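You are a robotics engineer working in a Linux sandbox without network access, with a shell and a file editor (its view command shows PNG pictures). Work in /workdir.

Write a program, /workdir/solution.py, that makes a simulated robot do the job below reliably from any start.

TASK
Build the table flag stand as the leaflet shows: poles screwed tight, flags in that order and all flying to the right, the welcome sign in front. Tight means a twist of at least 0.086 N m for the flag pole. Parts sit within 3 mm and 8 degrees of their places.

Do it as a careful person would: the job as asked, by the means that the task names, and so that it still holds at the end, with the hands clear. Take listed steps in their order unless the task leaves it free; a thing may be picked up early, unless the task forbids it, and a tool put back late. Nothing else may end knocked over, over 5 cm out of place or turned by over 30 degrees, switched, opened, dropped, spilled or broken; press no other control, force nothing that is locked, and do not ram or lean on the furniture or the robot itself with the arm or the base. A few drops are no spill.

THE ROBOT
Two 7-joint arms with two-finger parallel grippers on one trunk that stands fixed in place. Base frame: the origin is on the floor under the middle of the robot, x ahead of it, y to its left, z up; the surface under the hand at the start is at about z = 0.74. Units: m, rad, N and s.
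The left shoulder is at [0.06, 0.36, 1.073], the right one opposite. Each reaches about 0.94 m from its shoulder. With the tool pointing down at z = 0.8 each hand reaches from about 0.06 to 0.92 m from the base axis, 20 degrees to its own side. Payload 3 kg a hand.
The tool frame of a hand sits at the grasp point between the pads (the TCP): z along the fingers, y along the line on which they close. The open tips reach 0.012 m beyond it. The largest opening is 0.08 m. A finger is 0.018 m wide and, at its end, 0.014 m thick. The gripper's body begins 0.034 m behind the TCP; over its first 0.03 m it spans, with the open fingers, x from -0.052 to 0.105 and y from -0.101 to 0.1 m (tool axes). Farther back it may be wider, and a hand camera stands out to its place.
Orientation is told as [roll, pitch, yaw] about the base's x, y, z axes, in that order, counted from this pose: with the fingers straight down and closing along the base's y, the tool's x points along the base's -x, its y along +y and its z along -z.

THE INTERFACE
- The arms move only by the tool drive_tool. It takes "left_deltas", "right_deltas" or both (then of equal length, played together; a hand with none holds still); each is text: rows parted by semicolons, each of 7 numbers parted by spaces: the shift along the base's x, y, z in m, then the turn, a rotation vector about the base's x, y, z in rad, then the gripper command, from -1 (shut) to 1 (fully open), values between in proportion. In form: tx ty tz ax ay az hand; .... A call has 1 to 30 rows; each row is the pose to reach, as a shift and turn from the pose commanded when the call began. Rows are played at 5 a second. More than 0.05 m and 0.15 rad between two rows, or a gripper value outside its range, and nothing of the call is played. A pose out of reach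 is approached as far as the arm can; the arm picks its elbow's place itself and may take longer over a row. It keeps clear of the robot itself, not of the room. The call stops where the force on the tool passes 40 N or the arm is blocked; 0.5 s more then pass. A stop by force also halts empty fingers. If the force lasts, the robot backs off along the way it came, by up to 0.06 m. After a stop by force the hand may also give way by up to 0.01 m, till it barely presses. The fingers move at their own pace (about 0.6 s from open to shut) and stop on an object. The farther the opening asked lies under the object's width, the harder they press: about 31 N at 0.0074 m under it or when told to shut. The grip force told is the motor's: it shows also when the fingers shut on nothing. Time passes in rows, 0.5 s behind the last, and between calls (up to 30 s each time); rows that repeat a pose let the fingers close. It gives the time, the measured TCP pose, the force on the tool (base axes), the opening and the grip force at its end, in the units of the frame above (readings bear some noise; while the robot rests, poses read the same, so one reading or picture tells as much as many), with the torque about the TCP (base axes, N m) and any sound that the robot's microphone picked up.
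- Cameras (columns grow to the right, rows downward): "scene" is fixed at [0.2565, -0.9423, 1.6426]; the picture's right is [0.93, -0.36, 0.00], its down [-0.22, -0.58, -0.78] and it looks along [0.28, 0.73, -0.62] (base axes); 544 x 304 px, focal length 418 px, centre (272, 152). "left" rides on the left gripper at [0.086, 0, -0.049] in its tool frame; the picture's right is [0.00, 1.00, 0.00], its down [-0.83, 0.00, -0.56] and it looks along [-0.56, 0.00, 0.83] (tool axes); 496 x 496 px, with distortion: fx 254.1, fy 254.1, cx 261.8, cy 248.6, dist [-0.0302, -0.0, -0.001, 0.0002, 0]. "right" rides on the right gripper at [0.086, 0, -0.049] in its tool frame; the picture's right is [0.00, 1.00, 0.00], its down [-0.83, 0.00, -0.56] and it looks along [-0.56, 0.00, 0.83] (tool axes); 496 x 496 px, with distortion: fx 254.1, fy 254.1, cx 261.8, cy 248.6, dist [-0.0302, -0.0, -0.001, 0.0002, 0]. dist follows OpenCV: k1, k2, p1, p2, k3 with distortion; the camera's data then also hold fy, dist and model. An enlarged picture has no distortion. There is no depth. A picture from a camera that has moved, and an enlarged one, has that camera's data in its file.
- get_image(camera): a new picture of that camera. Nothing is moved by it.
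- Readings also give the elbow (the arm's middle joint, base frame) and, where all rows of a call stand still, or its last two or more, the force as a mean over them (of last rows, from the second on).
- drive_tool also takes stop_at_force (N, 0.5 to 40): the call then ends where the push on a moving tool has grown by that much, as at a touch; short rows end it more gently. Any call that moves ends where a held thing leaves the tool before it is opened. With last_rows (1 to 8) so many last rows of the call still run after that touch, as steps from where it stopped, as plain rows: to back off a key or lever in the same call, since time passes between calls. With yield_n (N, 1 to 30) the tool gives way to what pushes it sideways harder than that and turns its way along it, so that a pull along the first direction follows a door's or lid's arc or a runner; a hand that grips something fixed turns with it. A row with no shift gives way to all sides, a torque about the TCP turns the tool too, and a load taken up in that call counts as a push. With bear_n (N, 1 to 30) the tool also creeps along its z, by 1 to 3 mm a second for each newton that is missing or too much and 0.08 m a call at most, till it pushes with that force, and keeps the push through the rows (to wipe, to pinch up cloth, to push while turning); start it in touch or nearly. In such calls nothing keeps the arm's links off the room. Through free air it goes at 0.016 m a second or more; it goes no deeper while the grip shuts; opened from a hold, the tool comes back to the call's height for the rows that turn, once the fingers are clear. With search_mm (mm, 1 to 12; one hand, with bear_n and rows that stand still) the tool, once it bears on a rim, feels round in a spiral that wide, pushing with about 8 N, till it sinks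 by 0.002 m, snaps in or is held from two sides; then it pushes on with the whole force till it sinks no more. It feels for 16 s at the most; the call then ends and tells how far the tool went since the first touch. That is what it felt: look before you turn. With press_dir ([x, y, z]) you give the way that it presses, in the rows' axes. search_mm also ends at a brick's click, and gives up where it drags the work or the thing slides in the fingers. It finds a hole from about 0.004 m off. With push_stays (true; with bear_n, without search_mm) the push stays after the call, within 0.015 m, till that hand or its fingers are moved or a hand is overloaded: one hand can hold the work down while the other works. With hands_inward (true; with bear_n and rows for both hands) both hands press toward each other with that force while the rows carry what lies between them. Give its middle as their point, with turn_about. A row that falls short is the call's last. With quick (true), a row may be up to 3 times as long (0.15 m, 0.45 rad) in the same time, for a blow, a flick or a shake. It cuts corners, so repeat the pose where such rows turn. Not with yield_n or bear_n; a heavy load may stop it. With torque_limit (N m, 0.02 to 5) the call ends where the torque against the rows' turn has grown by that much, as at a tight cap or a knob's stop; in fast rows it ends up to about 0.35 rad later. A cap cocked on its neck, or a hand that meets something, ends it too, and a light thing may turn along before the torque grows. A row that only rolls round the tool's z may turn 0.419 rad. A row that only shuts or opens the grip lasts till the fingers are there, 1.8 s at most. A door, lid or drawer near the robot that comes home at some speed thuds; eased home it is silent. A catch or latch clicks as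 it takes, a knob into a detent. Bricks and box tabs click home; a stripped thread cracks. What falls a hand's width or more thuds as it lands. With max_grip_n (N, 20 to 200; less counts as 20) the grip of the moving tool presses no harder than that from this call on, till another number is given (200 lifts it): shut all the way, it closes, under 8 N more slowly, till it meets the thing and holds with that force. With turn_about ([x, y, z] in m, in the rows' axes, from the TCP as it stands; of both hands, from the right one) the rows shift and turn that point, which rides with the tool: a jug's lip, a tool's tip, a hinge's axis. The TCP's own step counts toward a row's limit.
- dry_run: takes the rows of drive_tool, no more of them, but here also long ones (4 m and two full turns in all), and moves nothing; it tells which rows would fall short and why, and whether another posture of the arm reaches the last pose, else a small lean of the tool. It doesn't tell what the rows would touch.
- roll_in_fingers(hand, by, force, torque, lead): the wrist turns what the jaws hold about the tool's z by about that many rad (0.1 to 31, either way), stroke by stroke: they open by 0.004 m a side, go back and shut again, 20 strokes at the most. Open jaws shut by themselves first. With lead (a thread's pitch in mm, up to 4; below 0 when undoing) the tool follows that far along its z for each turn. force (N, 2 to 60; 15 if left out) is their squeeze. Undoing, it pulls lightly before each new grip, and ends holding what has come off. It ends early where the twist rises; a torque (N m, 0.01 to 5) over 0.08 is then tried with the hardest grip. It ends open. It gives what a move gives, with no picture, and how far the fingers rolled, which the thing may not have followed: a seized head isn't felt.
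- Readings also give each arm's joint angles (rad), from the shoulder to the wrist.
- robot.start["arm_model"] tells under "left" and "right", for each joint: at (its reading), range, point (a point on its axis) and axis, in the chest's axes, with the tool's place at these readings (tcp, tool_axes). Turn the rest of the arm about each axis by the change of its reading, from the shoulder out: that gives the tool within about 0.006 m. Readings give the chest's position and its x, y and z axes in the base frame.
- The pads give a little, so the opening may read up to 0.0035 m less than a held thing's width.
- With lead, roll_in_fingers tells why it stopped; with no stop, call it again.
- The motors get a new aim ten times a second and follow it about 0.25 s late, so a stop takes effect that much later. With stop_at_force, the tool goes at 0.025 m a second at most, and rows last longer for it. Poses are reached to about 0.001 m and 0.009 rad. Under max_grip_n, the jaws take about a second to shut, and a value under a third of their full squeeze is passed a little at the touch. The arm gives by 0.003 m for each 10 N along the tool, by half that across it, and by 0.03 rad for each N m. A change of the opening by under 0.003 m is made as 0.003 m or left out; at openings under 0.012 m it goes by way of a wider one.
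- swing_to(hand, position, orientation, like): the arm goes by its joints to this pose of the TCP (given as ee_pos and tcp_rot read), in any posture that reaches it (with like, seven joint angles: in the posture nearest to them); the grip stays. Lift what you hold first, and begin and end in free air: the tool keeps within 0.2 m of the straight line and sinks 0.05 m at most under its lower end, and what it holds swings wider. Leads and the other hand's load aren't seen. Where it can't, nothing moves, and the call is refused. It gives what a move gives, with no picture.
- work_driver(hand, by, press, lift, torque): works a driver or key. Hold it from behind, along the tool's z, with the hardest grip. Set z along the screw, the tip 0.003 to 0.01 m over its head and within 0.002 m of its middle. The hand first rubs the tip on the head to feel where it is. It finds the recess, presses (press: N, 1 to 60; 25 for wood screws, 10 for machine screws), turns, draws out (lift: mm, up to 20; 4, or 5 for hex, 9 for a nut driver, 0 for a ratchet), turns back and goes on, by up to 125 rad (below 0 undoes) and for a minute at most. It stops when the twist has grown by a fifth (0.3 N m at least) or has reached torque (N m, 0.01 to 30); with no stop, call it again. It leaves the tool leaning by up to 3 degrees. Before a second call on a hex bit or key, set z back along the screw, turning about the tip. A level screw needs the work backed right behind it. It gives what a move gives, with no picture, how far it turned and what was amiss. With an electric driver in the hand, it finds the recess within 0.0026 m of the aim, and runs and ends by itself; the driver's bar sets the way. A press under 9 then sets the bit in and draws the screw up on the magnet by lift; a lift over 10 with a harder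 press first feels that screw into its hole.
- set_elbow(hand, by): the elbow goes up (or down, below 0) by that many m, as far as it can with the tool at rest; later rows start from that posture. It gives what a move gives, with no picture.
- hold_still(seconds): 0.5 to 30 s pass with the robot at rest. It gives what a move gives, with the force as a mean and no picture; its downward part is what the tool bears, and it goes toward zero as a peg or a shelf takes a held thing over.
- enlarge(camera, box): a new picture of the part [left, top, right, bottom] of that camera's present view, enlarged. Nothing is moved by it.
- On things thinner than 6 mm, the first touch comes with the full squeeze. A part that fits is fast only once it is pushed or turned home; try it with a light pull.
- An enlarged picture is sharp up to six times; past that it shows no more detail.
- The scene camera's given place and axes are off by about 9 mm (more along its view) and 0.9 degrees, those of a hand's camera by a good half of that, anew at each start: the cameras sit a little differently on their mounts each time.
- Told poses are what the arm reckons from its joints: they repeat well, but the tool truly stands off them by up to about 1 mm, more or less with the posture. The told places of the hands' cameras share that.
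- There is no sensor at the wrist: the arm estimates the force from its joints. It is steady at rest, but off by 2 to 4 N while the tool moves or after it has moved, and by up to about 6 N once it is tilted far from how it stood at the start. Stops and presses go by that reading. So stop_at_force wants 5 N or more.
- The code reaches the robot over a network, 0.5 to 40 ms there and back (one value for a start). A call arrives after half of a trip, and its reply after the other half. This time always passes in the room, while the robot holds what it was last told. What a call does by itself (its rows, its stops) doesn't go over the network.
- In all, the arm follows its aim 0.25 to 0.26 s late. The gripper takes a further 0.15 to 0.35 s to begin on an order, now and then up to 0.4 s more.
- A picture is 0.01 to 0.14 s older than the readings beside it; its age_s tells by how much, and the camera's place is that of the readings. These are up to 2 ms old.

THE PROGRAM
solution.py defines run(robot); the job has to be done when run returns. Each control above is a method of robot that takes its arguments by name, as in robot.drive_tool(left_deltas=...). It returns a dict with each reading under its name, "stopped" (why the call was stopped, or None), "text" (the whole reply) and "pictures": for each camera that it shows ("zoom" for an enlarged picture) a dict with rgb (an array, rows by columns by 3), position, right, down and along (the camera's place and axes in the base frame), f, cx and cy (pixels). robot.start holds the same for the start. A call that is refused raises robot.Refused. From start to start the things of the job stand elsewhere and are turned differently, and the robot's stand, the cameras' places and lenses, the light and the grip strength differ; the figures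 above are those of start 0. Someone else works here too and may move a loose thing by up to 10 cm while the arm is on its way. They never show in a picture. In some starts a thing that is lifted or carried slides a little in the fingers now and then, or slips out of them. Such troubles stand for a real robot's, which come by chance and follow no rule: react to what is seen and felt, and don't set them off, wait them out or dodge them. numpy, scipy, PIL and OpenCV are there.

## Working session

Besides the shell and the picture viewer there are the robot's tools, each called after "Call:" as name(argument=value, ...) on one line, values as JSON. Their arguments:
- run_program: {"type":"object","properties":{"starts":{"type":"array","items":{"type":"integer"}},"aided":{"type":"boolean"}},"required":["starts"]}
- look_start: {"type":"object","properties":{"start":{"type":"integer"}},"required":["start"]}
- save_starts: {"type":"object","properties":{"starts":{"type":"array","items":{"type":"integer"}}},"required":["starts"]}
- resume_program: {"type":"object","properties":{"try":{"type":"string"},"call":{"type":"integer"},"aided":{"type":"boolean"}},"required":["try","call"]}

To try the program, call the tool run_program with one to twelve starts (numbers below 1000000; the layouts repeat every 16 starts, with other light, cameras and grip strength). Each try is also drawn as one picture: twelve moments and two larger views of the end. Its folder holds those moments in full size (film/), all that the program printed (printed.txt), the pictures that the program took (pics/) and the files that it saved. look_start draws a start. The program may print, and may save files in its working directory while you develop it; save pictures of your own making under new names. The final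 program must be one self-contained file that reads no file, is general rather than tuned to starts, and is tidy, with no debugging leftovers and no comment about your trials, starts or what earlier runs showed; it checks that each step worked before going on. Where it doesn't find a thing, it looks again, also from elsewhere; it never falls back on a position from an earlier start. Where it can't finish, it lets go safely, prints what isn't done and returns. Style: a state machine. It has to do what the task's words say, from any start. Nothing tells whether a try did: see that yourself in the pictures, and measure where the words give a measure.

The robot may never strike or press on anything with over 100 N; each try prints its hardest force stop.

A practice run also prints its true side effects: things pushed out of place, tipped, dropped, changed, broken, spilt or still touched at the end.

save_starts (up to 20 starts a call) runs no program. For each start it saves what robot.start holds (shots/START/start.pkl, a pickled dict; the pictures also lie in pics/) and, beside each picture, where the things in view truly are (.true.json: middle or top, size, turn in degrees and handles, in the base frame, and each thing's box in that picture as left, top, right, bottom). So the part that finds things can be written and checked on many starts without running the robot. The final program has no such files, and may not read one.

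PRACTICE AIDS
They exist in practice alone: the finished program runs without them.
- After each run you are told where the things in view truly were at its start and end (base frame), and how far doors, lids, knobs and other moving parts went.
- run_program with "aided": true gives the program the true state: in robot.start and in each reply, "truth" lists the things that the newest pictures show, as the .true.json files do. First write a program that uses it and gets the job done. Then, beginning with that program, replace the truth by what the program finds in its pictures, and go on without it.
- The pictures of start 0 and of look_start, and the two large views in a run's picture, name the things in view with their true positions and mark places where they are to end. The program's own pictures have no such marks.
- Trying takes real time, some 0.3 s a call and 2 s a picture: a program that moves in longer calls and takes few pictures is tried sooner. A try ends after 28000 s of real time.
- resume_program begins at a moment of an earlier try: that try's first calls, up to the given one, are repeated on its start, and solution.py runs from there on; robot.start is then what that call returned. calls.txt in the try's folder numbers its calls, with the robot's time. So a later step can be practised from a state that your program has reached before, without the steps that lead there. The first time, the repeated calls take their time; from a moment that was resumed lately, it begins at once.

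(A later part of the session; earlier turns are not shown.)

```bash
cd /workdir; sed -n 261,500p src/h_plan.py
```

```text
        return cheapest(plans, NO_PLAN)

    def swings(self, thing):
        """The angles by which a flag in the rack can be swung toward the robot without striking anything."""
        rack, peg = self.scene.find("rack"), self.scene.peg_under(thing)
        if thing.kind != "flag" or peg is None:
            return []
        points = self.scene.points(thing, rack, peg)
        points = points[np.linalg.norm(points - thing.pose.p, axis=1) < 0.13]
        free = []
        for swing in wrap(rack.pose.yaw - thing.pose.yaw - np.radians([20, 35, 50, 62, 74])):
            own = spun(thing.pose, swing).inverse()(points)
            if np.linalg.norm(own - np.clip(own, (0, 0, 0), (0.085, 0, FLAG_HEIGHT)), axis=1).min(initial=1) < 7 * MM:
                break
            free += [swing] if swing < -0.2 else []
        return free

    def fetch(self, things):
        """The best plan to bring one of some parts nearer."""
        plans = []
        for thing in things:
            points = self.scene.points(thing)
            for swing in [0.0] + self.swings(thing):
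                swung, ways = Thing(thing.kind, spun(thing.pose, swing)), []
                for arm, grip in itertools.product(self.arms, fetching_grips(thing.kind)):
                    for lack, grip in deepened(grip) if thing.kind == "flag" and grip.p[0] else [(0.0, grip)]:
                        cost, grasp = self.grasp(arm, swung, grip, points)
                        ways.append(Plan(cost + lack + 15 * abs(grip.p[0]) + 0.7 * bool(swing), arm, thing, grasp, None, swing))
                plans.append(cheapest(ways))
        for plan in sorted((plan for plan in plans if plan.cost < math.inf), key=lambda it: it.cost):
            if not plan.swing or self.swing_stroke(plan.thing, plan.swing)[0] < math.inf:
                return plan
        return NO_PLAN

    def next_move(self, things, post):
        """A plan that brings one of some standing parts to a post, or else nearer to it."""
        plan = self.direct(things, post) if things else NO_PLAN
        if plan.cost > 2 * EASY:
            fetch = self.fetch([thing for thing in things if not thing.fetched])
            if fetch.cost + 1.0 < plan.cost:
                return fetch
        return plan

    def post_for(self, arm, thing, grip):
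        """A post that a held part can go to now, or None."""
        posts = self.scene.posts_for(thing) if thing.kind == self.scene.step and plumb(grip) else []
        return next((post for post in posts if self.delivery(arm, thing.kind, grip, post, thing)[0] < 2 * EASY), None)

    def rescue(self, thing, others=None):
        """The best plan to pick up a part that has fallen over."""
        others, plans = self.scene.points(thing) if others is None else others, []
        points = np.r_[others, thing.points]
        for (grip, width, lack), arm in itertools.product(pinching_grips(thing, others), self.arms):
            grasp, weight = thing.pose @ grip, lever(thing.kind, thing.pose, grip)
            poses = approach(arm, grasp)
            cost = effort(arm, poses, width + PINCH_ROOM, points) if weight < 1.5 else math.inf
            if cost < math.inf:
                cost = max(cost, effort(arm, column(arm, poses[0])[1:], width, others))
                plans.append(Plan(cost + weight + 40 * lack + (not stands(grip)), arm, thing, grasp, width=width))
        for plan in sorted((plan for plan in plans if plan.cost < math.inf), key=lambda it: it.cost)[:40]:
            grip = thing.pose.inverse() @ plan.grasp
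            if stands(grip) or taking_grips(thing.kind, grip, plan.width, 4 * MM):
                return plan
        return NO_PLAN

    def push_goals(self, thing, flat):
        """Where a fallen part can be pushed to on a straight way, the roomiest and nearest places first."""
        scene, corners, rated = self.scene, flat.corners, []
        props = [other for other in scene.things if footprint_depth(np.r_[corners, thing.corners], other.points).max() > -2 * MM]
        others, walls, level = scene.points(thing), scene.points(*props), corners[:, 2].min()
        walls = walls[(walls[:, 2] > level + 4 * MM) & (walls[:, 2] < level + 0.05)]
        length_axis = flat.pose.R[:, 2 if thing.kind in ROUND else 0]
        for heading, length in itertools.product(YAWS, (0.03, 0.06, 0.09, 0.12, 0.15)):
            shift = length * yawed(heading) @ unit(at_height(length_axis, 0))
            midway, there = (scene.laid(thing.kind, flat.pose.shifted(share * shift)) for share in (0.5, 1))
            middle, above = there.points.mean(0), others[others[:, 2] > there.corners[:, 2].min() + 4 * MM]
            if (middle[0] > 0.37 and abs(middle[1]) < 0.5 and max(midway.top, there.top) < flat.top + MM
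                    and footprint_depth(np.r_[corners, corners + shift], walls).max() < MM
                    and footprint_depth(there.corners, above).max() < 0):
                room = np.linalg.norm(above[:, :2] - middle[:2], axis=1) + ramp(above[:, 2] - middle[2], 0.04, 0.0) * 0.04
                rated.append((8 * length + 15 * max(middle[0] - 0.68, 0) - 40 * min(room.min(), 0.11), there))
        return sorted(rated, key=lambda item: item[0])

    def push(self, thing):
        """The best plan to push a fallen part to where it can be picked up."""
        others, flat = self.scene.points(thing), self.scene.laid(thing.kind, flattened(thing))
        points, plans = np.r_[others, thing.points], []
        for rating, there in self.push_goals(thing, flat)[:24]:
            way, ways = at_height(there.pose.p - flat.pose.p, 0), []
            for start in push_starts(thing, unit(way)):
                if box_gap(backed(start, 1.5 * MM), hand_boxes(0.0), points[np.linalg.norm(points - start.p, axis=1) < 0.17]) > MM:
                    end = start.shifted(way + 5 * MM * unit(way))
                    course = [start.shifted(share * way) for share in np.linspace(0.15, 0.85, 6)]
                    ways += [(cost + effort(arm, approach(arm, start), 0.0, points), arm, thing, start, end) for arm in self.arms
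                             if (cost := effort(arm, course + approach(arm, end), 0.0, others)) < math.inf]
                if sum(it[0] < math.inf for it in ways) > 8:
                    break
            if (best := cheapest(ways))[0] < math.inf:
                cost = best[0] / 2 + rating / 2 + min(self.rescue(there, others).cost, 10.0)
                plans.append(Plan(cost, *best[1:4], end=best[4]))
            if len(plans) > 3:
                break
        return cheapest(plans, NO_PLAN)

    def hand_over(self, giver, taker, thing, grip):
        """The pose in which a held part is offered to the other hand, and that hand's grip."""
        points, width, kind = self.scene.points(thing), giver.opening, thing.kind
        hand, room = skin(box_pieces(hand_boxes(width)), 10 * MM), KDTree(points)
        best = math.inf, None, None
        for rating, take in taking_grips(kind, grip, width, MM)[:6]:
            for rank, pose in enumerate(meetings(giver, grip, take)):
                offer, grasp, own = pose @ grip, pose @ take, pose(SKINS[kind])
                cost = rating + 0.01 * rank + lever(kind, pose, take) / 2
                if cost + 1.2 > best[0] or own[:, 2].min() < TABLE + 0.03 or room.query(own)[0].min() < 0.03:
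                    continue
                cost += effort(giver, column(giver, offer) + [backed(offer, 0.08), backed(offer, 0.15)], width, points)
                if cost < best[0]:
                    cost += effort(taker, [grasp @ Pose([0, y, -0.06]) for y in (-0.025, 0.025)]
                                   + column(taker, backed(grasp, 0.15)), WIDE[kind], np.r_[points, offer(hand)])
                    best = cheapest([best, (cost + effort(taker, [grasp], WIDE[kind], points) / 4, pose, take)])
        if best[0] == math.inf:
            raise Trouble(f"the {kind} can't be handed over")
        return best[1:]

    def hemmed_in(self):
        """The parts that the erected poles and their flags would keep the arms from."""
        def blocked(thing):
            grips = fitting_grips("finial") if thing.kind == "finial" else fetching_grips("sign")
            points = self.scene.points_later(thing)
            return all(self.grasp(arm, thing, grip, points)[0] > EASY for arm in self.arms for grip in grips)

        return [thing for thing in self.scene.at_hand("finial", "sign") if not thing.fetched and blocked(thing)]

    def free_spots(self, thing):
        """Places on the bare table between the arms, the best first."""
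        points = np.concatenate([self.scene.points(thing), self.scene.points_later(thing)])[:, :2]
        spots = [np.array([x, y, TABLE]) for x in np.arange(0.35, 0.72, 0.03) for y in np.arange(-0.3, 0.40, 0.03)]
        rooms = [np.linalg.norm(points - spot[:2], axis=1).min() for spot in spots]
        order = np.argsort([abs(spot[1]) + max(0.5 * (spot[0] - 0.42), 2.5 * (0.42 - spot[0])) - 3 * min(room, 0.08)
                            for spot, room in zip(spots, rooms)])
        return [spots[k] for k in order if rooms[k] > 0.04]

    def put_down(self, arm, thing, grip):
        """The pose in which a held part is best left on the table, to go on from there with ease."""
        kind, now = thing.kind, self.scene.points(thing)
        then = self.scene.points_later(thing) if kind in ("finial", "sign") else now
        takers = [(taker, taking) for taker in self.arms for taking in fitting_grips(kind)]
        if kind not in ROUND:
            post = self.scene.posts_for(thing)[0]
            takers = [way for way in takers if self.delivery(way[0], kind, way[1], post, thing)[0] < 1.5 * EASY]
        best = math.inf, None
        for spot in self.free_spots(thing)[:60]:
            poses = [spun(Pose(spot), yaw) for yaw in YAWS]
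            rated = [(easiest(arm, [pose @ grip], WIDE[kind], now)[0], pose) for pose in poses]
            for cost, pose in sorted(rated, key=lambda item: item[0])[:1 if kind in ROUND else 8]:
                there = Thing(kind, pose)
                if cost < best[0] and KDTree(now).query(there.points)[0].min() > 0.02 and there.points[:, 0].min() > 0.325:
                    onward = [self.grasp(taker, there, taking, then)[0] for taker, taking in takers]
                    best = cheapest([best, (max(cost - 0.5, (max if kind in ROUND else min)(onward, default=9)), pose)])
            if best[0] < EASY:
                break
        if best[1] is None:
            raise Trouble(f"there is no room to put a {kind} down")
        return best[1]

    def lay_down(self, arm, thing, grip):
        """A pose of the upright tool just over the table, where there is room for the held part to fall over."""
        points = self.scene.points(thing)
        for spot in self.free_spots(thing):
            poses = [Pose(spot + 0.02 * UP, tool_frame(yaw)) for yaw in YAWS]
            poses = [pose for pose in poses if (own := (pose @ grip.inverse())(SKINS[thing.kind]))[:, 0].min() > 0.34
                     and KDTree(points[:, :2]).query(own[:, :2])[0].min() > 0.025]
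            cost, pose = easiest(arm, poses, arm.opening + 2 * PINCH_ROOM, points)
            if cost < 1.5 * EASY:
                return pose
        raise Trouble(f"there is no room to lay a {thing.kind} down")

    def swing_stroke(self, flag, swing):
        """The arm that pushes a flag round on its peg and its poses, after their effort; the tool straightens on the way."""
        points, starts, rated = self.scene.points(flag), [], []
        for arm, yaw, pitch, lever_arm in itertools.product(self.arms, np.radians(np.arange(0, 360, 7.5)),
                                                            np.radians([0, 15, 25, 35, -15, -22, -28, -35]), (0.06, 0.072)):
            start = pushing(flag.pose, tool_frame(yaw, pitch), lever_arm, 5 * MM)
            starts.append((easiest(arm, [start], 0.0, np.r_[points, flag.points])[0], arm, start, yaw, pitch, lever_arm))
        for cost, arm, start, yaw, pitch, lever_arm in sorted(starts, key=lambda item: item[0])[:40]:
            for straightening in (0.0, 0.5, 0.8) if cost < math.inf else ():
                poses = [pushing(spun(flag.pose, share * swing), tool_frame(yaw, pitch * (1 - share * straightening)), lever_arm, 0.0)
                         for share in np.linspace(0, 1, 13)]
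                rated.append((cost + effort(arm, poses[4:12:4] + column(arm, poses[-1]), 0.0, points), arm, [start] + poses))
        return cheapest(rated, (math.inf, None, None))

    def viewpoint(self, part):
        """An arm, and a pose from which it can look at a mounted part."""
        points, rated = self.scene.points(), []
        for arm, grip in itertools.product(self.arms, fitting_grips(part.kind)):
            if part.kind == "sign":
                poses = [backed(self.scene.slot @ LEANING_SIGN @ grip, 0.06)]
            else:
                poses = holds(part.kind, self.scene.seat(part.kind, part.post).raised(0.065), grip)
            rated.append((*easiest(arm, poses, WIDE[part.kind], points, 0.0), arm))
        cost, pose, arm = cheapest(rated)
        if cost == math.inf:
            raise Trouble(f"no arm can look at the {part.kind}")
        return arm, pose

    def regrasp(self, part):
        """An arm, and the pose in which it can take hold of a mounted part; a flag is taken by its panel."""
        points, seat, rated = self.scene.points(*self.scene.on_post(part.post)), self.scene.seat(part.kind, part.post), []
        for arm, grip in itertools.product(self.arms, fitting_grips(part.kind)):
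            if part.kind == "flag":
                grip = grip.shifted([0.05, 0, 11 * MM])
                cost = effort(arm, column(arm, part.pose @ grip) + [seat @ grip], WIDE["flag"], self.scene.points(part))
                rated.append((cost, part.pose @ grip, arm))
            else:
                rated.append((*self.grasp(arm, part, grip, points), arm))
        cost, pose, arm = cheapest(rated)
        if cost == math.inf:
            raise Trouble(f"no arm can take hold of the {part.kind}")
        return arm, pose

    def wrench_strokes(self, pole):
        """Arms and their tightening strokes, the easiest first.

        The tool leans far enough for its body to pass the pole's tip, with its camera below or above.
        """
        point, points = pole.pose.p + (SHOULDER_HEIGHT - 12 * MM) * UP, self.scene.points(pole)
        rated = []
        for arm, side, (yaw, pitch) in itertools.product(self.arms, np.radians(np.arange(-130, 131, 10)), ((0, -1.1), (math.pi, 1.35))):
            stroke = [Pose(point, tool_frame(arm.azimuth(point) + side + yaw - angle, pitch)) for angle in np.arange(0, 0.41, 0.05)]
            if max(arm.wrung(pose, math.pi) for pose in stroke[::4]) < 2.7:
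                cost = effort(arm, stroke[::4] + column(arm, withdrawn(stroke[0], 0.06)), 30 * MM, points)
                cost += 5 * ramp(max(map(arm.forearm_roll, stroke[::4])), 2.4, 3.0) + 0.2 * abs(side)
                rated.append((cost + 0.5 * min(flat_distance(arm.pose.p, point), 0.3), arm, stroke))
        return [(arm, stroke) for cost, arm, stroke in sorted(rated, key=lambda item: item[0]) if cost < math.inf]
```

```bash
cd /workdir; sed -n 1,300p src/j_work.py
```

```text
# ------------------------------------------------------------------ skills

# How far a part may shift (mm) and turn (mrad) in the fingers: across the pads, through them, and along its own z.
PLAY = {"rosette": (2, 0.3, 2, 5, 30, 0), "pole": (0.6, 0.3, 3, 5, 30, 0), "flag": (0.5, 0.3, 3, 5, 80, 40),
        "finial": (0.3, 0.3, 3, 15, 15, 0), "sign": (1, 0.5, 3, 10, 30, 3)}
FLAG_TURNS = (0.0, -0.15, 0.15, -0.3, 0.3)      # by which a flag may have turned on its peg or pole


class Worker:
    """The motions and measurements that the job is made of."""

    def __init__(self, robot):
        self.robot = robot
        self.arms = [Arm(robot, name) for name in HANDS]
        self.scene = Scene()
        self.planner = Planner(self.scene, self.arms)
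        self.aim = None     # the arm that was sent somewhere last, and the pose
        self.load = None    # the part that is held
        self.holder = None  # the arm that holds it
        self.grip = None
        self.fumbles = 0    # the setbacks since it was taken

    @property
    def load_pose(self):
        return self.holder.pose @ self.grip.inverse()

    # -------- getting about

    def hang(self, arm):
        """How far below the tool's point the hand and its load can reach."""
        if arm is not self.holder:
            return 0.06
        return max(0.06, np.linalg.norm(SKINS[self.load.kind] - self.grip.p, axis=1).max())

    def make_way(self, arm):
        for other in self.arms:
            if other is not arm:
                self.park(other)

    def travel(self, arm, goal):
        """Goes to a pose on a low way, if that has room, else over everything."""
        self.make_way(arm)
        self.aim = arm, goal
        if arm is self.holder:
            poses = self.planner.carry(arm, self.load, self.grip, goal)
        else:
            poses = arm.line(arm.pose, goal, Arm.NEAR)
            if flat_distance(arm.pose.p, goal.p) > 0.15 or effort(arm, poses, arm.asked, self.scene.points()) > EASY:
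                poses = None
        arm.follow((poses or self.swing_over(arm, goal)) + [goal])

    def swing_over(self, arm, goal):
        """Rises and swings over everything until it stands above a pose.  Returns the way down to it."""
        first, last = (overhead(arm, pose, self.hang(arm)) for pose in (arm.pose, goal))
        stop = arm.play(arm.line(arm.pose, first, 0.025) + arm.line(first, arm.upright(first), Arm.TRAVEL))
        if arm.pose.p[2] < first.p[2] - 0.02:
            raise Trouble(f"the {arm.name} arm could not rise ({stop})")
        arm.swing_to(arm.upright(last))
        return arm.line(arm.pose, last, Arm.TRAVEL) + arm.line(last, goal, 0.025)

    def aloft(self, arm, x, y, yaw=0.0):
        """Goes to a pose high over the table, unless it is there."""
        goal = arm.upright(overhead(arm, Pose([x, y, 1.12], tool_frame(yaw)), self.hang(arm)))
        if np.linalg.norm(arm.pose.p - goal.p) > 0.01:
            self.swing_over(arm, goal)

    def park(self, arm):
        wall = self.scene.wall[0, 1] if len(self.scene.wall) else 0.56
        self.aloft(arm, 0.36, min(0.6 * arm.side, wall - 0.16))

    def back_off(self, arm):
        """Takes the hand a little way out of whatever it was doing."""
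        if arm.asked == 0 and not arm.loaded:
            arm.jaws(min(arm.opening + 16 * MM, Arm.OPEN))
        if arm.pose.p[2] < CRUISE + 0.11:
            away = arm.pose.raised(0.09) if arm.loaded and arm.pose.lean < 0.7 else backed(arm.pose, 0.09)
            arm.play(arm.line(arm.pose, away, 8 * MM))

    # -------- measuring

    def screens(self, views, thing):
        """The pieces of other things that may hide a thing, or be taken for it."""
        def distances(other):
            return np.linalg.norm(other.points.mean(0) - [view.eye.p for view in views], axis=1)

        return [piece for other in self.scene.things if other is not thing and other.kind not in FIXTURES + ("peg",)
                and (other.golden and thing.golden or any(distances(other) < distances(thing))) for piece in other.pieces]

    def measure(self, views, thing, spread, reach, screens=None, guesses=None, pivot=ORIGIN, shape=None):
        """A thing's pose in some pictures, from the best of some guesses; Trouble if it isn't there."""
        screens, fits = self.screens(views, thing) if screens is None else screens, []
        for guess in guesses or [thing.pose]:
            fits.append(fit(views, shape or thing.shape, guess, thing.feature, spread, reach, screens, pivot))
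            if fits[-1][1] > 0.95 and thing.kind != "sign":
                break
        pose, quality = max(fits, key=lambda found: found[1])
        thing.doubts = 0 if quality >= 0.5 else thing.doubts + 1
        if thing.doubts:
            raise Trouble(f"a {thing.kind} is not where it was expected")
        return pose

    def sight(self, arm, thing, reach):
        """Measures a standing thing from where the hand is."""
        points = thing.points
        view = arm.look(points[points[:, 2] > points[:, 2].max() - 0.06], reach + (3 if thing.kind in ROUND else 12) * MM)
        spread = {"flag": (8, 8, 0.3, 3, 3, 100), "sign": (8, 8, 0.3, 3, 0, 20),
                  "pole": (5, 5, 0.3, 8, 8, 0)}.get(thing.kind, (8, 8, 0.2, 0, 0, 0))
        if thing.post is not None:      # its place is known, but it may sit too high
            spread = (1.5, 1.5, 3) + spread[3:]
        turns = {"flag": FLAG_TURNS, "sign": np.arange(-4, 5) * 0.025}.get(thing.kind, (0.0,))
        shape = SIGN_EDGE if thing.kind == "sign" else thing.shape
        peg = self.scene.peg_under(thing) if thing.kind == "flag" else None
        thing.pose = self.measure([view], thing, spread, reach, guesses=[spun(thing.pose, angle) for angle in turns], shape=shape)
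        if peg:
            peg.pose = Pose(thing.pose.p)

    def sight_post(self, view, target):
        """Measures where a post stands, by its flag if it has one and then by its topmost part."""
        scene, post = self.scene, target.post
        flag = scene.find("flag", post)
        screens = [piece for other in scene.things if other.post != post and other.golden or other is self.load
                   for piece in other.pieces]
        if flag:
            found = self.measure([view], flag, (6, 6, 0.2, 0, 0, 60), 8 * MM, screens)
            scene.shift_post(post, found.p - flag.pose.p)
            flag.pose = found
            screens += flag.pieces
        tip = POLE_LENGTH * UP if target.kind == "pole" else np.zeros(3)
        lean = 3 if target.kind == "pole" else 0
        found = self.measure([view], target, (6, 6, 0.05, lean, lean, 0), (2 if flag else 8) * MM, screens, pivot=Pose(tip))
        scene.shift_post(post, found(tip) - target.pose(tip))

    def fit_load(self, views, axis, turns, play, shape, screens):
        """Measures how the held part sits in the fingers; it may have slid along an axis, and turned between the pads."""
        tool, part = self.holder.pose, self.load
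        across = unit(np.cross(tool.R[:, 1], axis))
        frame = Pose(tool.p, np.c_[across, np.cross(axis, across), axis])
        own, fits = frame.inverse() @ self.load_pose, []
        for slide, (pitch, yaw) in itertools.product((0, 6 * MM, 12 * MM), turns):
            guess = frame.nudged([0, 0, -slide, 0, pitch, yaw]) @ own
            left_out = [guess(piece) for piece in part.shape[len(shape):]]
            pose, quality = fit(views, shape, guess, part.feature, play, 6 * MM, screens + left_out, own.inverse())
            fits.append((quality - 0.1 * bool(fits), pose))
            if fits[-1][0] > 0.85:
                break
        quality, pose = max(fits, key=lambda found: found[0])
        if quality < 0.5:
            raise Trouble(f"the {part.kind} has shifted in the fingers")
        part.pose, self.grip = pose, pose.inverse() @ tool

    def check_load(self, views):
        """Measures the held part in pictures of its own hand."""
        part, turns = self.load, [(0, 0)]
        part.pose = self.load_pose
        if part.kind == "flag":
            droop = np.sign(-self.grip.R[1, 1] * (self.grip.p[0] - 0.045))
            turns = list(itertools.product((0, 0.15 * droop, 0.3 * droop), (0, -0.06, 0.06)))
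        shape = part.shape[:1] if part.kind == "finial" else part.shape     # the ball mirrors the hand, and has no clear outline
        self.fit_load(views, part.pose.R[:, 2], turns, PLAY[part.kind], shape, self.screens(views, part))

    def look_round(self, arm, points):
        """Pictures of some points under the hand: from where it is and, if it has room to turn, from the side."""
        views, room = [arm.look(points, 8 * MM)], self.scene.points()
        ways = [arm.line(arm.pose, spun(arm.pose, angle), Arm.NEAR) for angle in (1.3, -1.3, 0.8, -0.8)]
        cost, way = cheapest((effort(arm, way[::-3], arm.asked, room) - len(way) / 5, way) for way in ways)
        if cost < EASY:
            arm.follow(way)
            views.append(arm.look(points, 8 * MM))
        return views

    def check_seat(self, arm, part):
        """Measures a mounted part under the hand.  Returns how far it is too high, and turned."""
        seat = self.scene.seat(part.kind, part.post)
        if part.kind == "sign":
            views, shape, screens = [self.sight_slot(arm, part)], SIGN_IN_SLOT, []
            part.pose, spread = self.scene.seat(part.kind, part.post), (1, 0.4, 3, 80, 20, 3)
        else:
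            views, shape, screens = self.look_round(arm, np.r_[part.points, seat(SKINS[part.kind])]), part.shape, None
            play, lean = (0.5, 2)[len(views) - 1], {"pole": 4, "flag": 10, "finial": 25}.get(part.kind, 0)
            spread = (play, play, 3, lean, lean, 80 * (part.kind == "flag"))
        places = [part.pose] + [Pose(seat.p, part.pose.R)] * int(part.pose.p[2] > seat.p[2] + 4 * MM)
        guesses = [spun(pose, angle) for pose in places for angle in (FLAG_TURNS if part.kind == "flag" else (0,))]
        found = self.measure(views, part, spread, 6 * MM, screens, guesses, shape=shape)
        part.pose = Pose(found.p, yawed(found.yaw))
        return found.p[2] - seat.p[2], 0.0 if part.kind in ROUND else wrap(found.yaw - seat.yaw)

    def rack_risen(self, view):
        """Whether the rack has come up with the hand: it then hides the table round its place."""
        corners = self.scene.find("rack").pose(RACK_SURROUND)
        ring = np.concatenate([np.linspace(a, b, 40) for a, b in zip(corners, np.roll(corners, 1, 0))])
        pixels = np.float32(np.clip(view.project(ring), -9, 999))[None]
        clear = 1 - view.cover(view.hand_pieces())
        seen, wood = (cv2.remap(np.float32(mask), pixels, None, cv2.INTER_NEAREST).sum()
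                      for mask in (clear, clear * is_light_wood(*view.tints())))
        return wood > 0.45 * (seen + 5)

    def look_at_load(self):
        points = self.load_pose(SKINS[self.load.kind])
        return self.holder.look(np.r_[points, points - 10 * MM * UP], 10 * MM)

    def vantage(self, arm, poses, target):
        """Of some poses of the tool, a free one from which the target and the load show against a plain background."""
        tip = target.points[target.points[:, 2].argmax()]
        golden = np.concatenate([thing.points for thing in self.scene.things
                                 if thing.golden and thing is not self.load and thing.post != target.post])
        points = self.scene.points(self.load)

        def cost(pose):
            eye = (pose @ MOUNT).p
            rays = (golden - eye) / np.linalg.norm(golden - eye, axis=1, keepdims=True)
            apart = [np.linalg.norm(rays - unit(point - eye), axis=1).min() for point in (tip, (pose @ self.grip.inverse()).p)]
            return effort(arm, [pose], arm.asked, points) + 3 * math.exp(-apart[0] / 0.04) + 2 * math.exp(-apart[1] / 0.06)

        return min(poses, key=cost)

    # -------- taking and leaving

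    def come_down(self, arm, goal, height):
        """Comes to a pose from straight above, ready to stop at a touch."""
        arm.move(goal.raised(height))
        for force in (9, 12):
            if not arm.feel(goal.p - arm.pose.p, Arm.GENTLE, force):
                return arm.settle(goal, 0.6 * MM)
        raise Trouble("the fingers met something on their way down")

    def grasp(self, arm, thing, grasp):
        """Looks at a part from close by and shuts the fingers on it."""
        grip, expected = thing.pose.inverse() @ grasp, thing.pose
        arm.asked = WIDE[thing.kind]
        self.travel(arm, arm.pulled_in(grasp.raised(0.055)))
        self.sight(arm, thing, 14 * MM)
        if thing.kind == "pole":
            tip = POLE_LENGTH * UP
            thing.pose = Pose(thing.pose(tip) - tip, expected.R)
        grasp = Pose(thing.pose.p, yawed(thing.pose.yaw)) @ grip
        self.come_down(arm, grasp, thing.points[:, 2].max() - grasp.p[2] + 20 * MM)
        self.shut_on(arm, thing, grip, grasp)

    def shut_on(self, arm, thing, grip, grasp):
        """Shuts the fingers, which have been brought to a grasp, and makes the part their load."""
        if arm.jaws(0.0):       # the tips have caught on the floor
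            arm.move(backed(arm.pose, MM))
            arm.jaws(0.0)
        if not arm.holds():
            thing.doubts += thing is not self.load
            raise Trouble(f"the fingers missed the {thing.kind}")
        if self.holder:
            self.holder.loaded = False
        self.grip = grip @ Pose(grasp.inverse()(arm.pose.p) * (1, 0, 1))     # the pads centre the part
        self.load, self.holder, self.fumbles, arm.loaded = thing, arm, 0, True

    def take(self, arm, thing, grasp):
        on_peg = self.scene.peg_under(thing)
        self.grasp(arm, thing, grasp)
        arm.move(arm.pose.raised({"flag": 0.05, "pole": 0.04, "sign": 0.02}.get(thing.kind, 0.03)), 8 * MM)
        if thing.kind != "sign":
            view = self.look_at_load()
            if on_peg and self.rack_risen(view):
                self.let_down()
                raise Trouble(f"the {thing.kind} is jammed on its peg")
            self.check_load([view])

    def unload(self, pose, post=None):
        """Notes that the held part now rests at a pose, on the table or on a post."""
        self.load.pose, self.load.post, self.holder.loaded = pose, post, False
        self.load = self.holder = self.grip = None

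    def lose_load(self):
        """Notes that the held part has gone down from where it was: onto its post, or astray."""
        part = self.load
        self.unload(self.load_pose)
        part.post, part.fetched, part.pushes = self.scene.post_under(part), False, 0
        if part.post is None:
            part.pose, part.doubts = part.pose.raised(TABLE - part.points[:, 2].min()), 1
        else:
            part.pose = self.scene.seat(part.kind, part.post)

    def check_hold(self):
        arm = self.holder
        arm.loaded = False
        arm.jaws(0.0)
        arm.loaded = arm.holds()
        if not arm.loaded:
            self.lose_load()

    def lower(self, level, step):
        """Lowers the held part until its foot is at a level, or rests on something.  Returns what is missing."""
        for force in (8, 11):
            way = self.load_pose.p[2] - level
            if way > 0.8 * MM:
                self.holder.feel(-way * UP, step, force)
        return self.load_pose.p[2] - level

    def put_down(self):
        """Stands the held part on the table, where it can be taken again for its post."""
        arm, part = self.holder, self.load
        pose = self.planner.put_down(arm, part, self.grip)
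        over = pose.raised(0.035 + abs(self.grip.p[0]) / 2)     # a plate that is held off its middle may droop
```

```bash
cd /workdir; sed -n 301,560p src/j_work.py
```

```text
        self.travel(arm, over @ self.grip)
        if part.kind != "sign":
            self.check_load([self.look_at_load()])
        arm.move(over.raised(-0.01) @ self.grip, 8 * MM)
        if self.lower(TABLE + 5 * MM, 2 * MM) < 2 * MM:
            self.lower(TABLE + 0.1 * MM, Arm.CREEP)
        self.unload(Pose(at_height(self.load_pose.p, TABLE), yawed(self.load_pose.yaw)))
        part.fetched = True
        for _ in range(0 if part.kind in ROUND else 2):     # a plate on its edge falls over if it is let go at once
            arm.jaws(arm.opening + 3.3 * MM)
        arm.jaws(WIDE[part.kind])
        arm.move(arm.pose.raised(0.055), 10 * MM)
        self.sight(arm, part, 8 * MM)

    def swing(self, flag, angle):
        """Pushes a flag round on its peg, until its panel is within reach."""
        goal = flag.pose.yaw + angle
        _, arm, poses = self.planner.swing_stroke(flag, angle)
        arm.asked = 0.0
        self.travel(arm, arm.pulled_in(poses[0].raised(0.055)))
        expected = flag.pose
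        self.sight(arm, flag, 14 * MM)
        mend = Pose(flag.pose.p, yawed(flag.pose.yaw)) @ expected.inverse()
        poses = [Pose(mend(pose.p), pose.R) for pose in poses]
        self.come_down(arm, poses[0], 18 * MM)
        arm.follow(poses, stop_at_force=14)
        flag.pose = Pose(flag.pose.p, yawed(goal))
        off = 4 * MM * flag.pose.R[:, 1]
        arm.follow([arm.pose.shifted(off)] + arm.line(arm.pose.shifted(off), arm.pose.shifted(off + 0.055 * UP), Arm.NEAR))
        self.sight(arm, flag, 8 * MM)

    # -------- rescuing

    def reach_in(self, arm, grasp):
        """Comes to a grasp along the fingers.  If their tips are near a floor there, they feel for it and stay just off it."""
        ready, gap = backed(grasp, 25 * MM), box_gap(grasp, finger_boxes(arm.asked), floor=self.scene.floor(grasp.p))
        beyond = max(gap, 0) + 2.5 * MM if gap < 3 * MM else 0.0
        arm.move(ready, 10 * MM)
        arm.settle(ready, 0.6 * MM)
        for force, back, step in ((9, 6 * MM, Arm.GENTLE), (7, -beyond, Arm.CREEP), (10, 1.5 * MM, Arm.CREEP)):
            if grasp.inverse()(arm.pose.p)[2] < -back - 0.5 * MM:
                arm.feel(backed(grasp, back).p - arm.pose.p, step, force)
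        deepest = arm.pose
        if grasp.inverse()(deepest.p)[2] < -4.5 * MM:
            raise Trouble("the fingers met something on their way in")
        for _ in range(6 if beyond else 0):
            if arm.pose.p[2] < deepest.p[2] + 0.3 * MM:
                arm.move(arm.pose.raised(0.6 * MM))

    def pick_up(self, arm, thing, grasp, width):
        """Looks at a fallen part from close by, pinches it and lifts it."""
        grip, level = thing.pose.inverse() @ grasp, thing.pose.inverse() @ Pose(grasp.p)
        arm.asked = width + PINCH_ROOM
        self.travel(arm, arm.pulled_in(backed(grasp, 0.06)))
        thing.pose = self.measure([arm.look(thing.points, 10 * MM)], thing, (4, 4, 0.3, 5, 5, 40), 6 * MM, pivot=level)
        grasp = thing.pose @ grip
        self.reach_in(arm, grasp)
        self.shut_on(arm, thing, grip, grasp)
        if abs(arm.opening + MM - width) > 3.5 * MM:
            self.lose_load()
            raise Trouble(f"the fingers have a wrong hold of the {thing.kind}")
        arm.move(arm.pose.raised(0.05), 6 * MM)

    def push(self, arm, thing, start, end):
        """Pushes a fallen part along with shut fingers, as far as it goes with ease."""
        arm.asked = 0.0
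        self.travel(arm, arm.pulled_in(backed(start, 0.06)))
        thing.doubts, thing.pushes = 1, thing.pushes + 1
        self.reach_in(arm, start)
        arm.feel(end.p - start.p, Arm.GENTLE, 9)
        thing.pose = thing.pose.shifted(at_height(arm.pose.p - start.p, 0))
        clear = arm.pose.shifted(-3 * MM * unit(end.p - start.p))
        arm.follow([clear] + arm.line(clear, backed(clear, 0.06), 8 * MM))

    def hand_over(self):
        """Lets the other hand take the held part from above, so that it can be stood up."""
        giver, part = self.holder, self.load
        taker = next(arm for arm in self.arms if arm is not giver)
        pose, take = self.planner.hand_over(giver, taker, part, self.grip)
        self.travel(giver, pose @ self.grip)
        taker.asked, grasp = WIDE[part.kind], self.load_pose @ take
        self.aim = taker, grasp @ Pose([0, -0.025, -0.06])
        taker.follow(self.swing_over(taker, backed(grasp, 0.15)))
        if part.kind != "sign":     # it can't slide far in a pinch by its edges, and shows badly against the white hand
            views = []
            for side in (-0.025, 0.025):
                taker.move(grasp @ Pose([0, side, -0.06]))
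                views.append(taker.look(self.load_pose(SKINS[part.kind]), 15 * MM))
            tips = [giver.pose(piece) for piece in box_pieces(finger_boxes(giver.opening)[::2])]
            turns = [(pitch, 0) for pitch in (0, 0.15, -0.15, 0.3, -0.3)]
            self.fit_load(views, -giver.pose.R[:, 2], turns, (3, 2, 3, 20, 80, 20), part.shape, tips)
            grasp = self.load_pose @ take
        taker.move(backed(grasp, 0.06))
        self.reach_in(taker, grasp)
        self.shut_on(taker, part, take, grasp)
        giver.jaws(giver.opening + PINCH_ROOM)
        giver.move(backed(giver.pose, 0.04), 5 * MM, stop_at_force=12)
        giver.move(backed(giver.pose, 0.11))

    def lay_down(self):
        """Lays the held part on the table, however it sits in the fingers."""
        arm = self.holder
        self.travel(arm, self.planner.lay_down(arm, self.load, self.grip).raised(self.hang(arm)))
        self.let_down()

    def let_down(self):
        """Lowers the held part onto whatever is under it, and leaves it there."""
        arm = self.holder
        arm.play(arm.line(arm.pose, arm.pose.raised(TABLE - arm.pose.p[2]), Arm.GENTLE), stop_at_force=9)
        self.lose_load()
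        self.back_off(arm)

    # -------- fitting

    def line_up(self, post):
        """Brings the held part just over its post, by a picture that shows both.  Returns the pose of its seat."""
        arm, part, scene = self.holder, self.load, self.scene
        kind = part.kind
        cost, seated = self.planner.delivery(arm, kind, self.grip, post, part)
        if cost == math.inf:
            raise Trouble(f"the {kind} can't be brought to its post")
        axes = yawed((seated @ self.grip.inverse()).yaw)
        entry = ENTRIES[kind] - SEATS[kind]
        target = scene.find({"rosette": "stud", "pole": "rosette"}.get(kind, "pole"), post)
        over = Pose(scene.seat(kind, post).p, axes).raised(entry + 20 * MM) @ self.grip
        self.travel(arm, self.vantage(arm, [over @ Pose([0, y, 0]) for y in (-0.02, 0.02, -0.03, 0.03, -0.04, 0.04)], target))

        part.pose = self.load_pose
        own = SKINS[kind]
        foot = part.pose(own[(own[:, 2] < 0.06) & (np.linalg.norm(own[:, :2], axis=1) < 0.02)])
        top = target.points[target.points[:, 2] > target.points[:, 2].max() - 0.025]
        view = arm.look(np.r_[foot, top], 9 * MM)
        self.check_load([view] if kind == "rosette" else [view, self.look_at_load()])
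        self.sight_post(view, target)
        seat = Pose(scene.seat(kind, post).p, axes)
        if kind == "pole":
            over = view.tool.shifted(seat.raised(entry).p - part.pose.p)
        else:
            over = seat.raised(entry) @ self.grip
        high, low = over.raised(15 * MM), over.raised(2 * MM)
        arm.follow(arm.line(arm.pose, high, Arm.NEAR) + arm.line(high, low, 7 * MM))
        arm.settle(low, point=self.grip.inverse().p)
        return seat

    def thread_on(self, post):
        """Gets the held part's hole onto its post.  Returns the pose of its seat."""
        arm, kind = self.holder, self.load.kind
        inside = BASE_TOP + ENTRIES[kind] - 4 * MM
        for attempt in range(3):
            seat = self.line_up(post)
            arm.feel(-8 * MM * UP)
            if self.load_pose.p[2] > inside:
                arm.play([arm.pose] * 6, bear_n=5, **({"search_mm": 3} if attempt else {}))
            if self.load_pose.p[2] < inside:
                return seat
            arm.move(arm.pose.raised(20 * MM))
        raise Trouble(f"the {kind} does not go onto its post")

    def drive_home(self, seat, post):
        """Brings the held part, which is on its post, down to its seat and leaves it there."""
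        arm, part = self.holder, self.load
        if part.kind == "finial":
            arm.play([arm.pose] * 10, bear_n=20)
        elif part.kind != "pole":
            missing = self.lower(seat.p[2] + 0.5 * MM, Arm.GENTLE)
            if missing > ENTRIES[part.kind] - SEATS[part.kind] - 9 * MM:
                raise Trouble(f"the {part.kind} sticks on its post")
            if missing > 4 * MM:    # it is jammed in the fingers; once let go it lines up with its post
                seat = seat.raised(missing)
        self.unload(seat, post)
        if part.kind == "pole":
            self.spin(arm, part)
        arm.jaws(WIDE[part.kind])
        arm.move(arm.pose.raised(0.05), 10 * MM)

    def spin(self, arm, pole):
        """Spins a pole down its thread by its tip, until the twist rises."""
        for _ in range(4):
            stop = arm.call(self.robot.roll_in_fingers, hand=arm.name, by=31, force=30, torque=0.1, lead=1.0)
            arm.asked = arm.opening
            pole.spun += arm.reply.get("fingers rolled", 0.0)
            if stop and "twist" not in stop:
                raise Trouble(f"the pole could not be spun ({stop})")
            if pole.spun > (0.5 if stop else 1.4) * THREAD_TURN:     # weak fingers slip on the tip before the twist rises
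                return
            if stop:    # the thread has caught too soon
                arm.call(self.robot.roll_in_fingers, hand=arm.name, by=-pole.spun - 1, force=30, lead=-1.0)
                pole.spun = 0.0
        raise Trouble("the pole does not run down its thread")

    def reseat(self, arm, part, grasp):
        """Takes hold of a part that sits badly on its post, turns it the right way and drives it home."""
        post = part.post
        self.grasp(arm, part, grasp)
        seat, pose = self.scene.seat(part.kind, post), self.load_pose
        angle = wrap(seat.yaw - pose.yaw) if part.kind == "flag" else 0.0
        arm.follow([spun(pose, share * angle) @ self.grip for share in np.linspace(0, 1, 2 + int(abs(angle) / 0.08))])
        self.drive_home(seat, post)

    def sight_slot(self, arm, sign):
        """A picture of the sign and of the slot, whose place is measured by the nearest rosette."""
        scene = self.scene
        rosette = min((scene.find("rosette", post) for post in (1, 2)), key=lambda it: flat_distance(it.pose.p, (arm.pose @ MOUNT).p))
        view = arm.look(np.r_[sign.points, rosette.points], 8 * MM)
        shift = self.measure([view], rosette, (3, 3, 0.3, 0, 0, 0), 5 * MM, scene.find("pole", rosette.post).pieces).p - rosette.pose.p
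        for post in POSTS:
            scene.shift_post(post, shift)
        return view

    def slot_in(self, post):
        """Sets the held sign's foot into the slot's mouth, and raises the sign until it drops in."""
        arm, sign, scene = self.holder, self.load, self.scene
        self.travel(arm, backed(scene.slot @ LEANING_SIGN @ self.grip, 0.06))
        arm.move(backed(arm.pose, -0.045), 8 * MM)
        for attempt in range(5):
            sign.pose = self.load_pose
            view = self.sight_slot(arm, sign)
            sign.pose = self.measure([view], sign, (5, 0.5, 0.3, 10, 3, 3), 6 * MM, [], pivot=Pose(self.grip.p))
            self.grip = sign.pose.inverse() @ view.tool
            mouth = scene.slot @ LEANING_SIGN
            if attempt and np.all(np.abs(mouth.inverse()(sign.pose.p)) < (0.9 * MM, 1.3 * MM, 2 * MM)):
                break
            ready = backed(mouth @ self.grip, 5 * MM)
            arm.move(backed(arm.pose, 5 * MM * bool(attempt)))
            arm.move(ready, 5 * MM)
            arm.settle(ready)
            arm.feel(5.7 * MM * ready.R[:, 2], force=8)
        else:
            raise Trouble("the sign does not find the slot")
        poses = righting(scene.slot, self.grip)
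        self.unload(scene.seat("sign", post), post)
        arm.jaws(WIDE["sign"])
        arm.follow(arm.line(arm.pose, poses[0], 2 * MM) + poses + poses[-1:] * 4, stop_at_force=15)
        arm.move(backed(arm.pose, 0.06), 8 * MM)

    def wrench(self, pole):
        """Tightens a pole by its thick shaft, where the fingers have twice the lever, until they slip."""
        for arm, stroke in self.planner.wrench_strokes(pole):
            arm.asked, outside = 30 * MM, withdrawn(stroke[0], 0.06)
            self.make_way(arm)
            way = self.swing_over(arm, outside)
            if arm.can_follow(way + arm.line(outside, stroke[0], Arm.NEAR) + stroke):
                break
        else:
            raise Trouble("there is no room to tighten a pole")
        self.aim = arm, outside
        arm.follow(way + [outside])
        self.measure([arm.look(pole.points, 8 * MM)], pole, (3, 3, 3, 3, 3, 0), 6 * MM, [])
        for _ in range(2):
            arm.move(stroke[0], 10 * MM)
            arm.settle(stroke[0], 0.6 * MM)
            arm.jaws(0.0)
            if not 8 * MM < arm.opening < 14 * MM:
                raise Trouble("the fingers missed the pole's shaft")
            stop = arm.play([Pose(arm.pose.p, pose.R @ stroke[0].R.T @ arm.pose.R) for pose in stroke])
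            arm.jaws(30 * MM)
            if stop:
                raise Trouble(f"the tightening stroke was cut short ({stop})")
        arm.move(stroke[0], 10 * MM)
        arm.move(outside)
```

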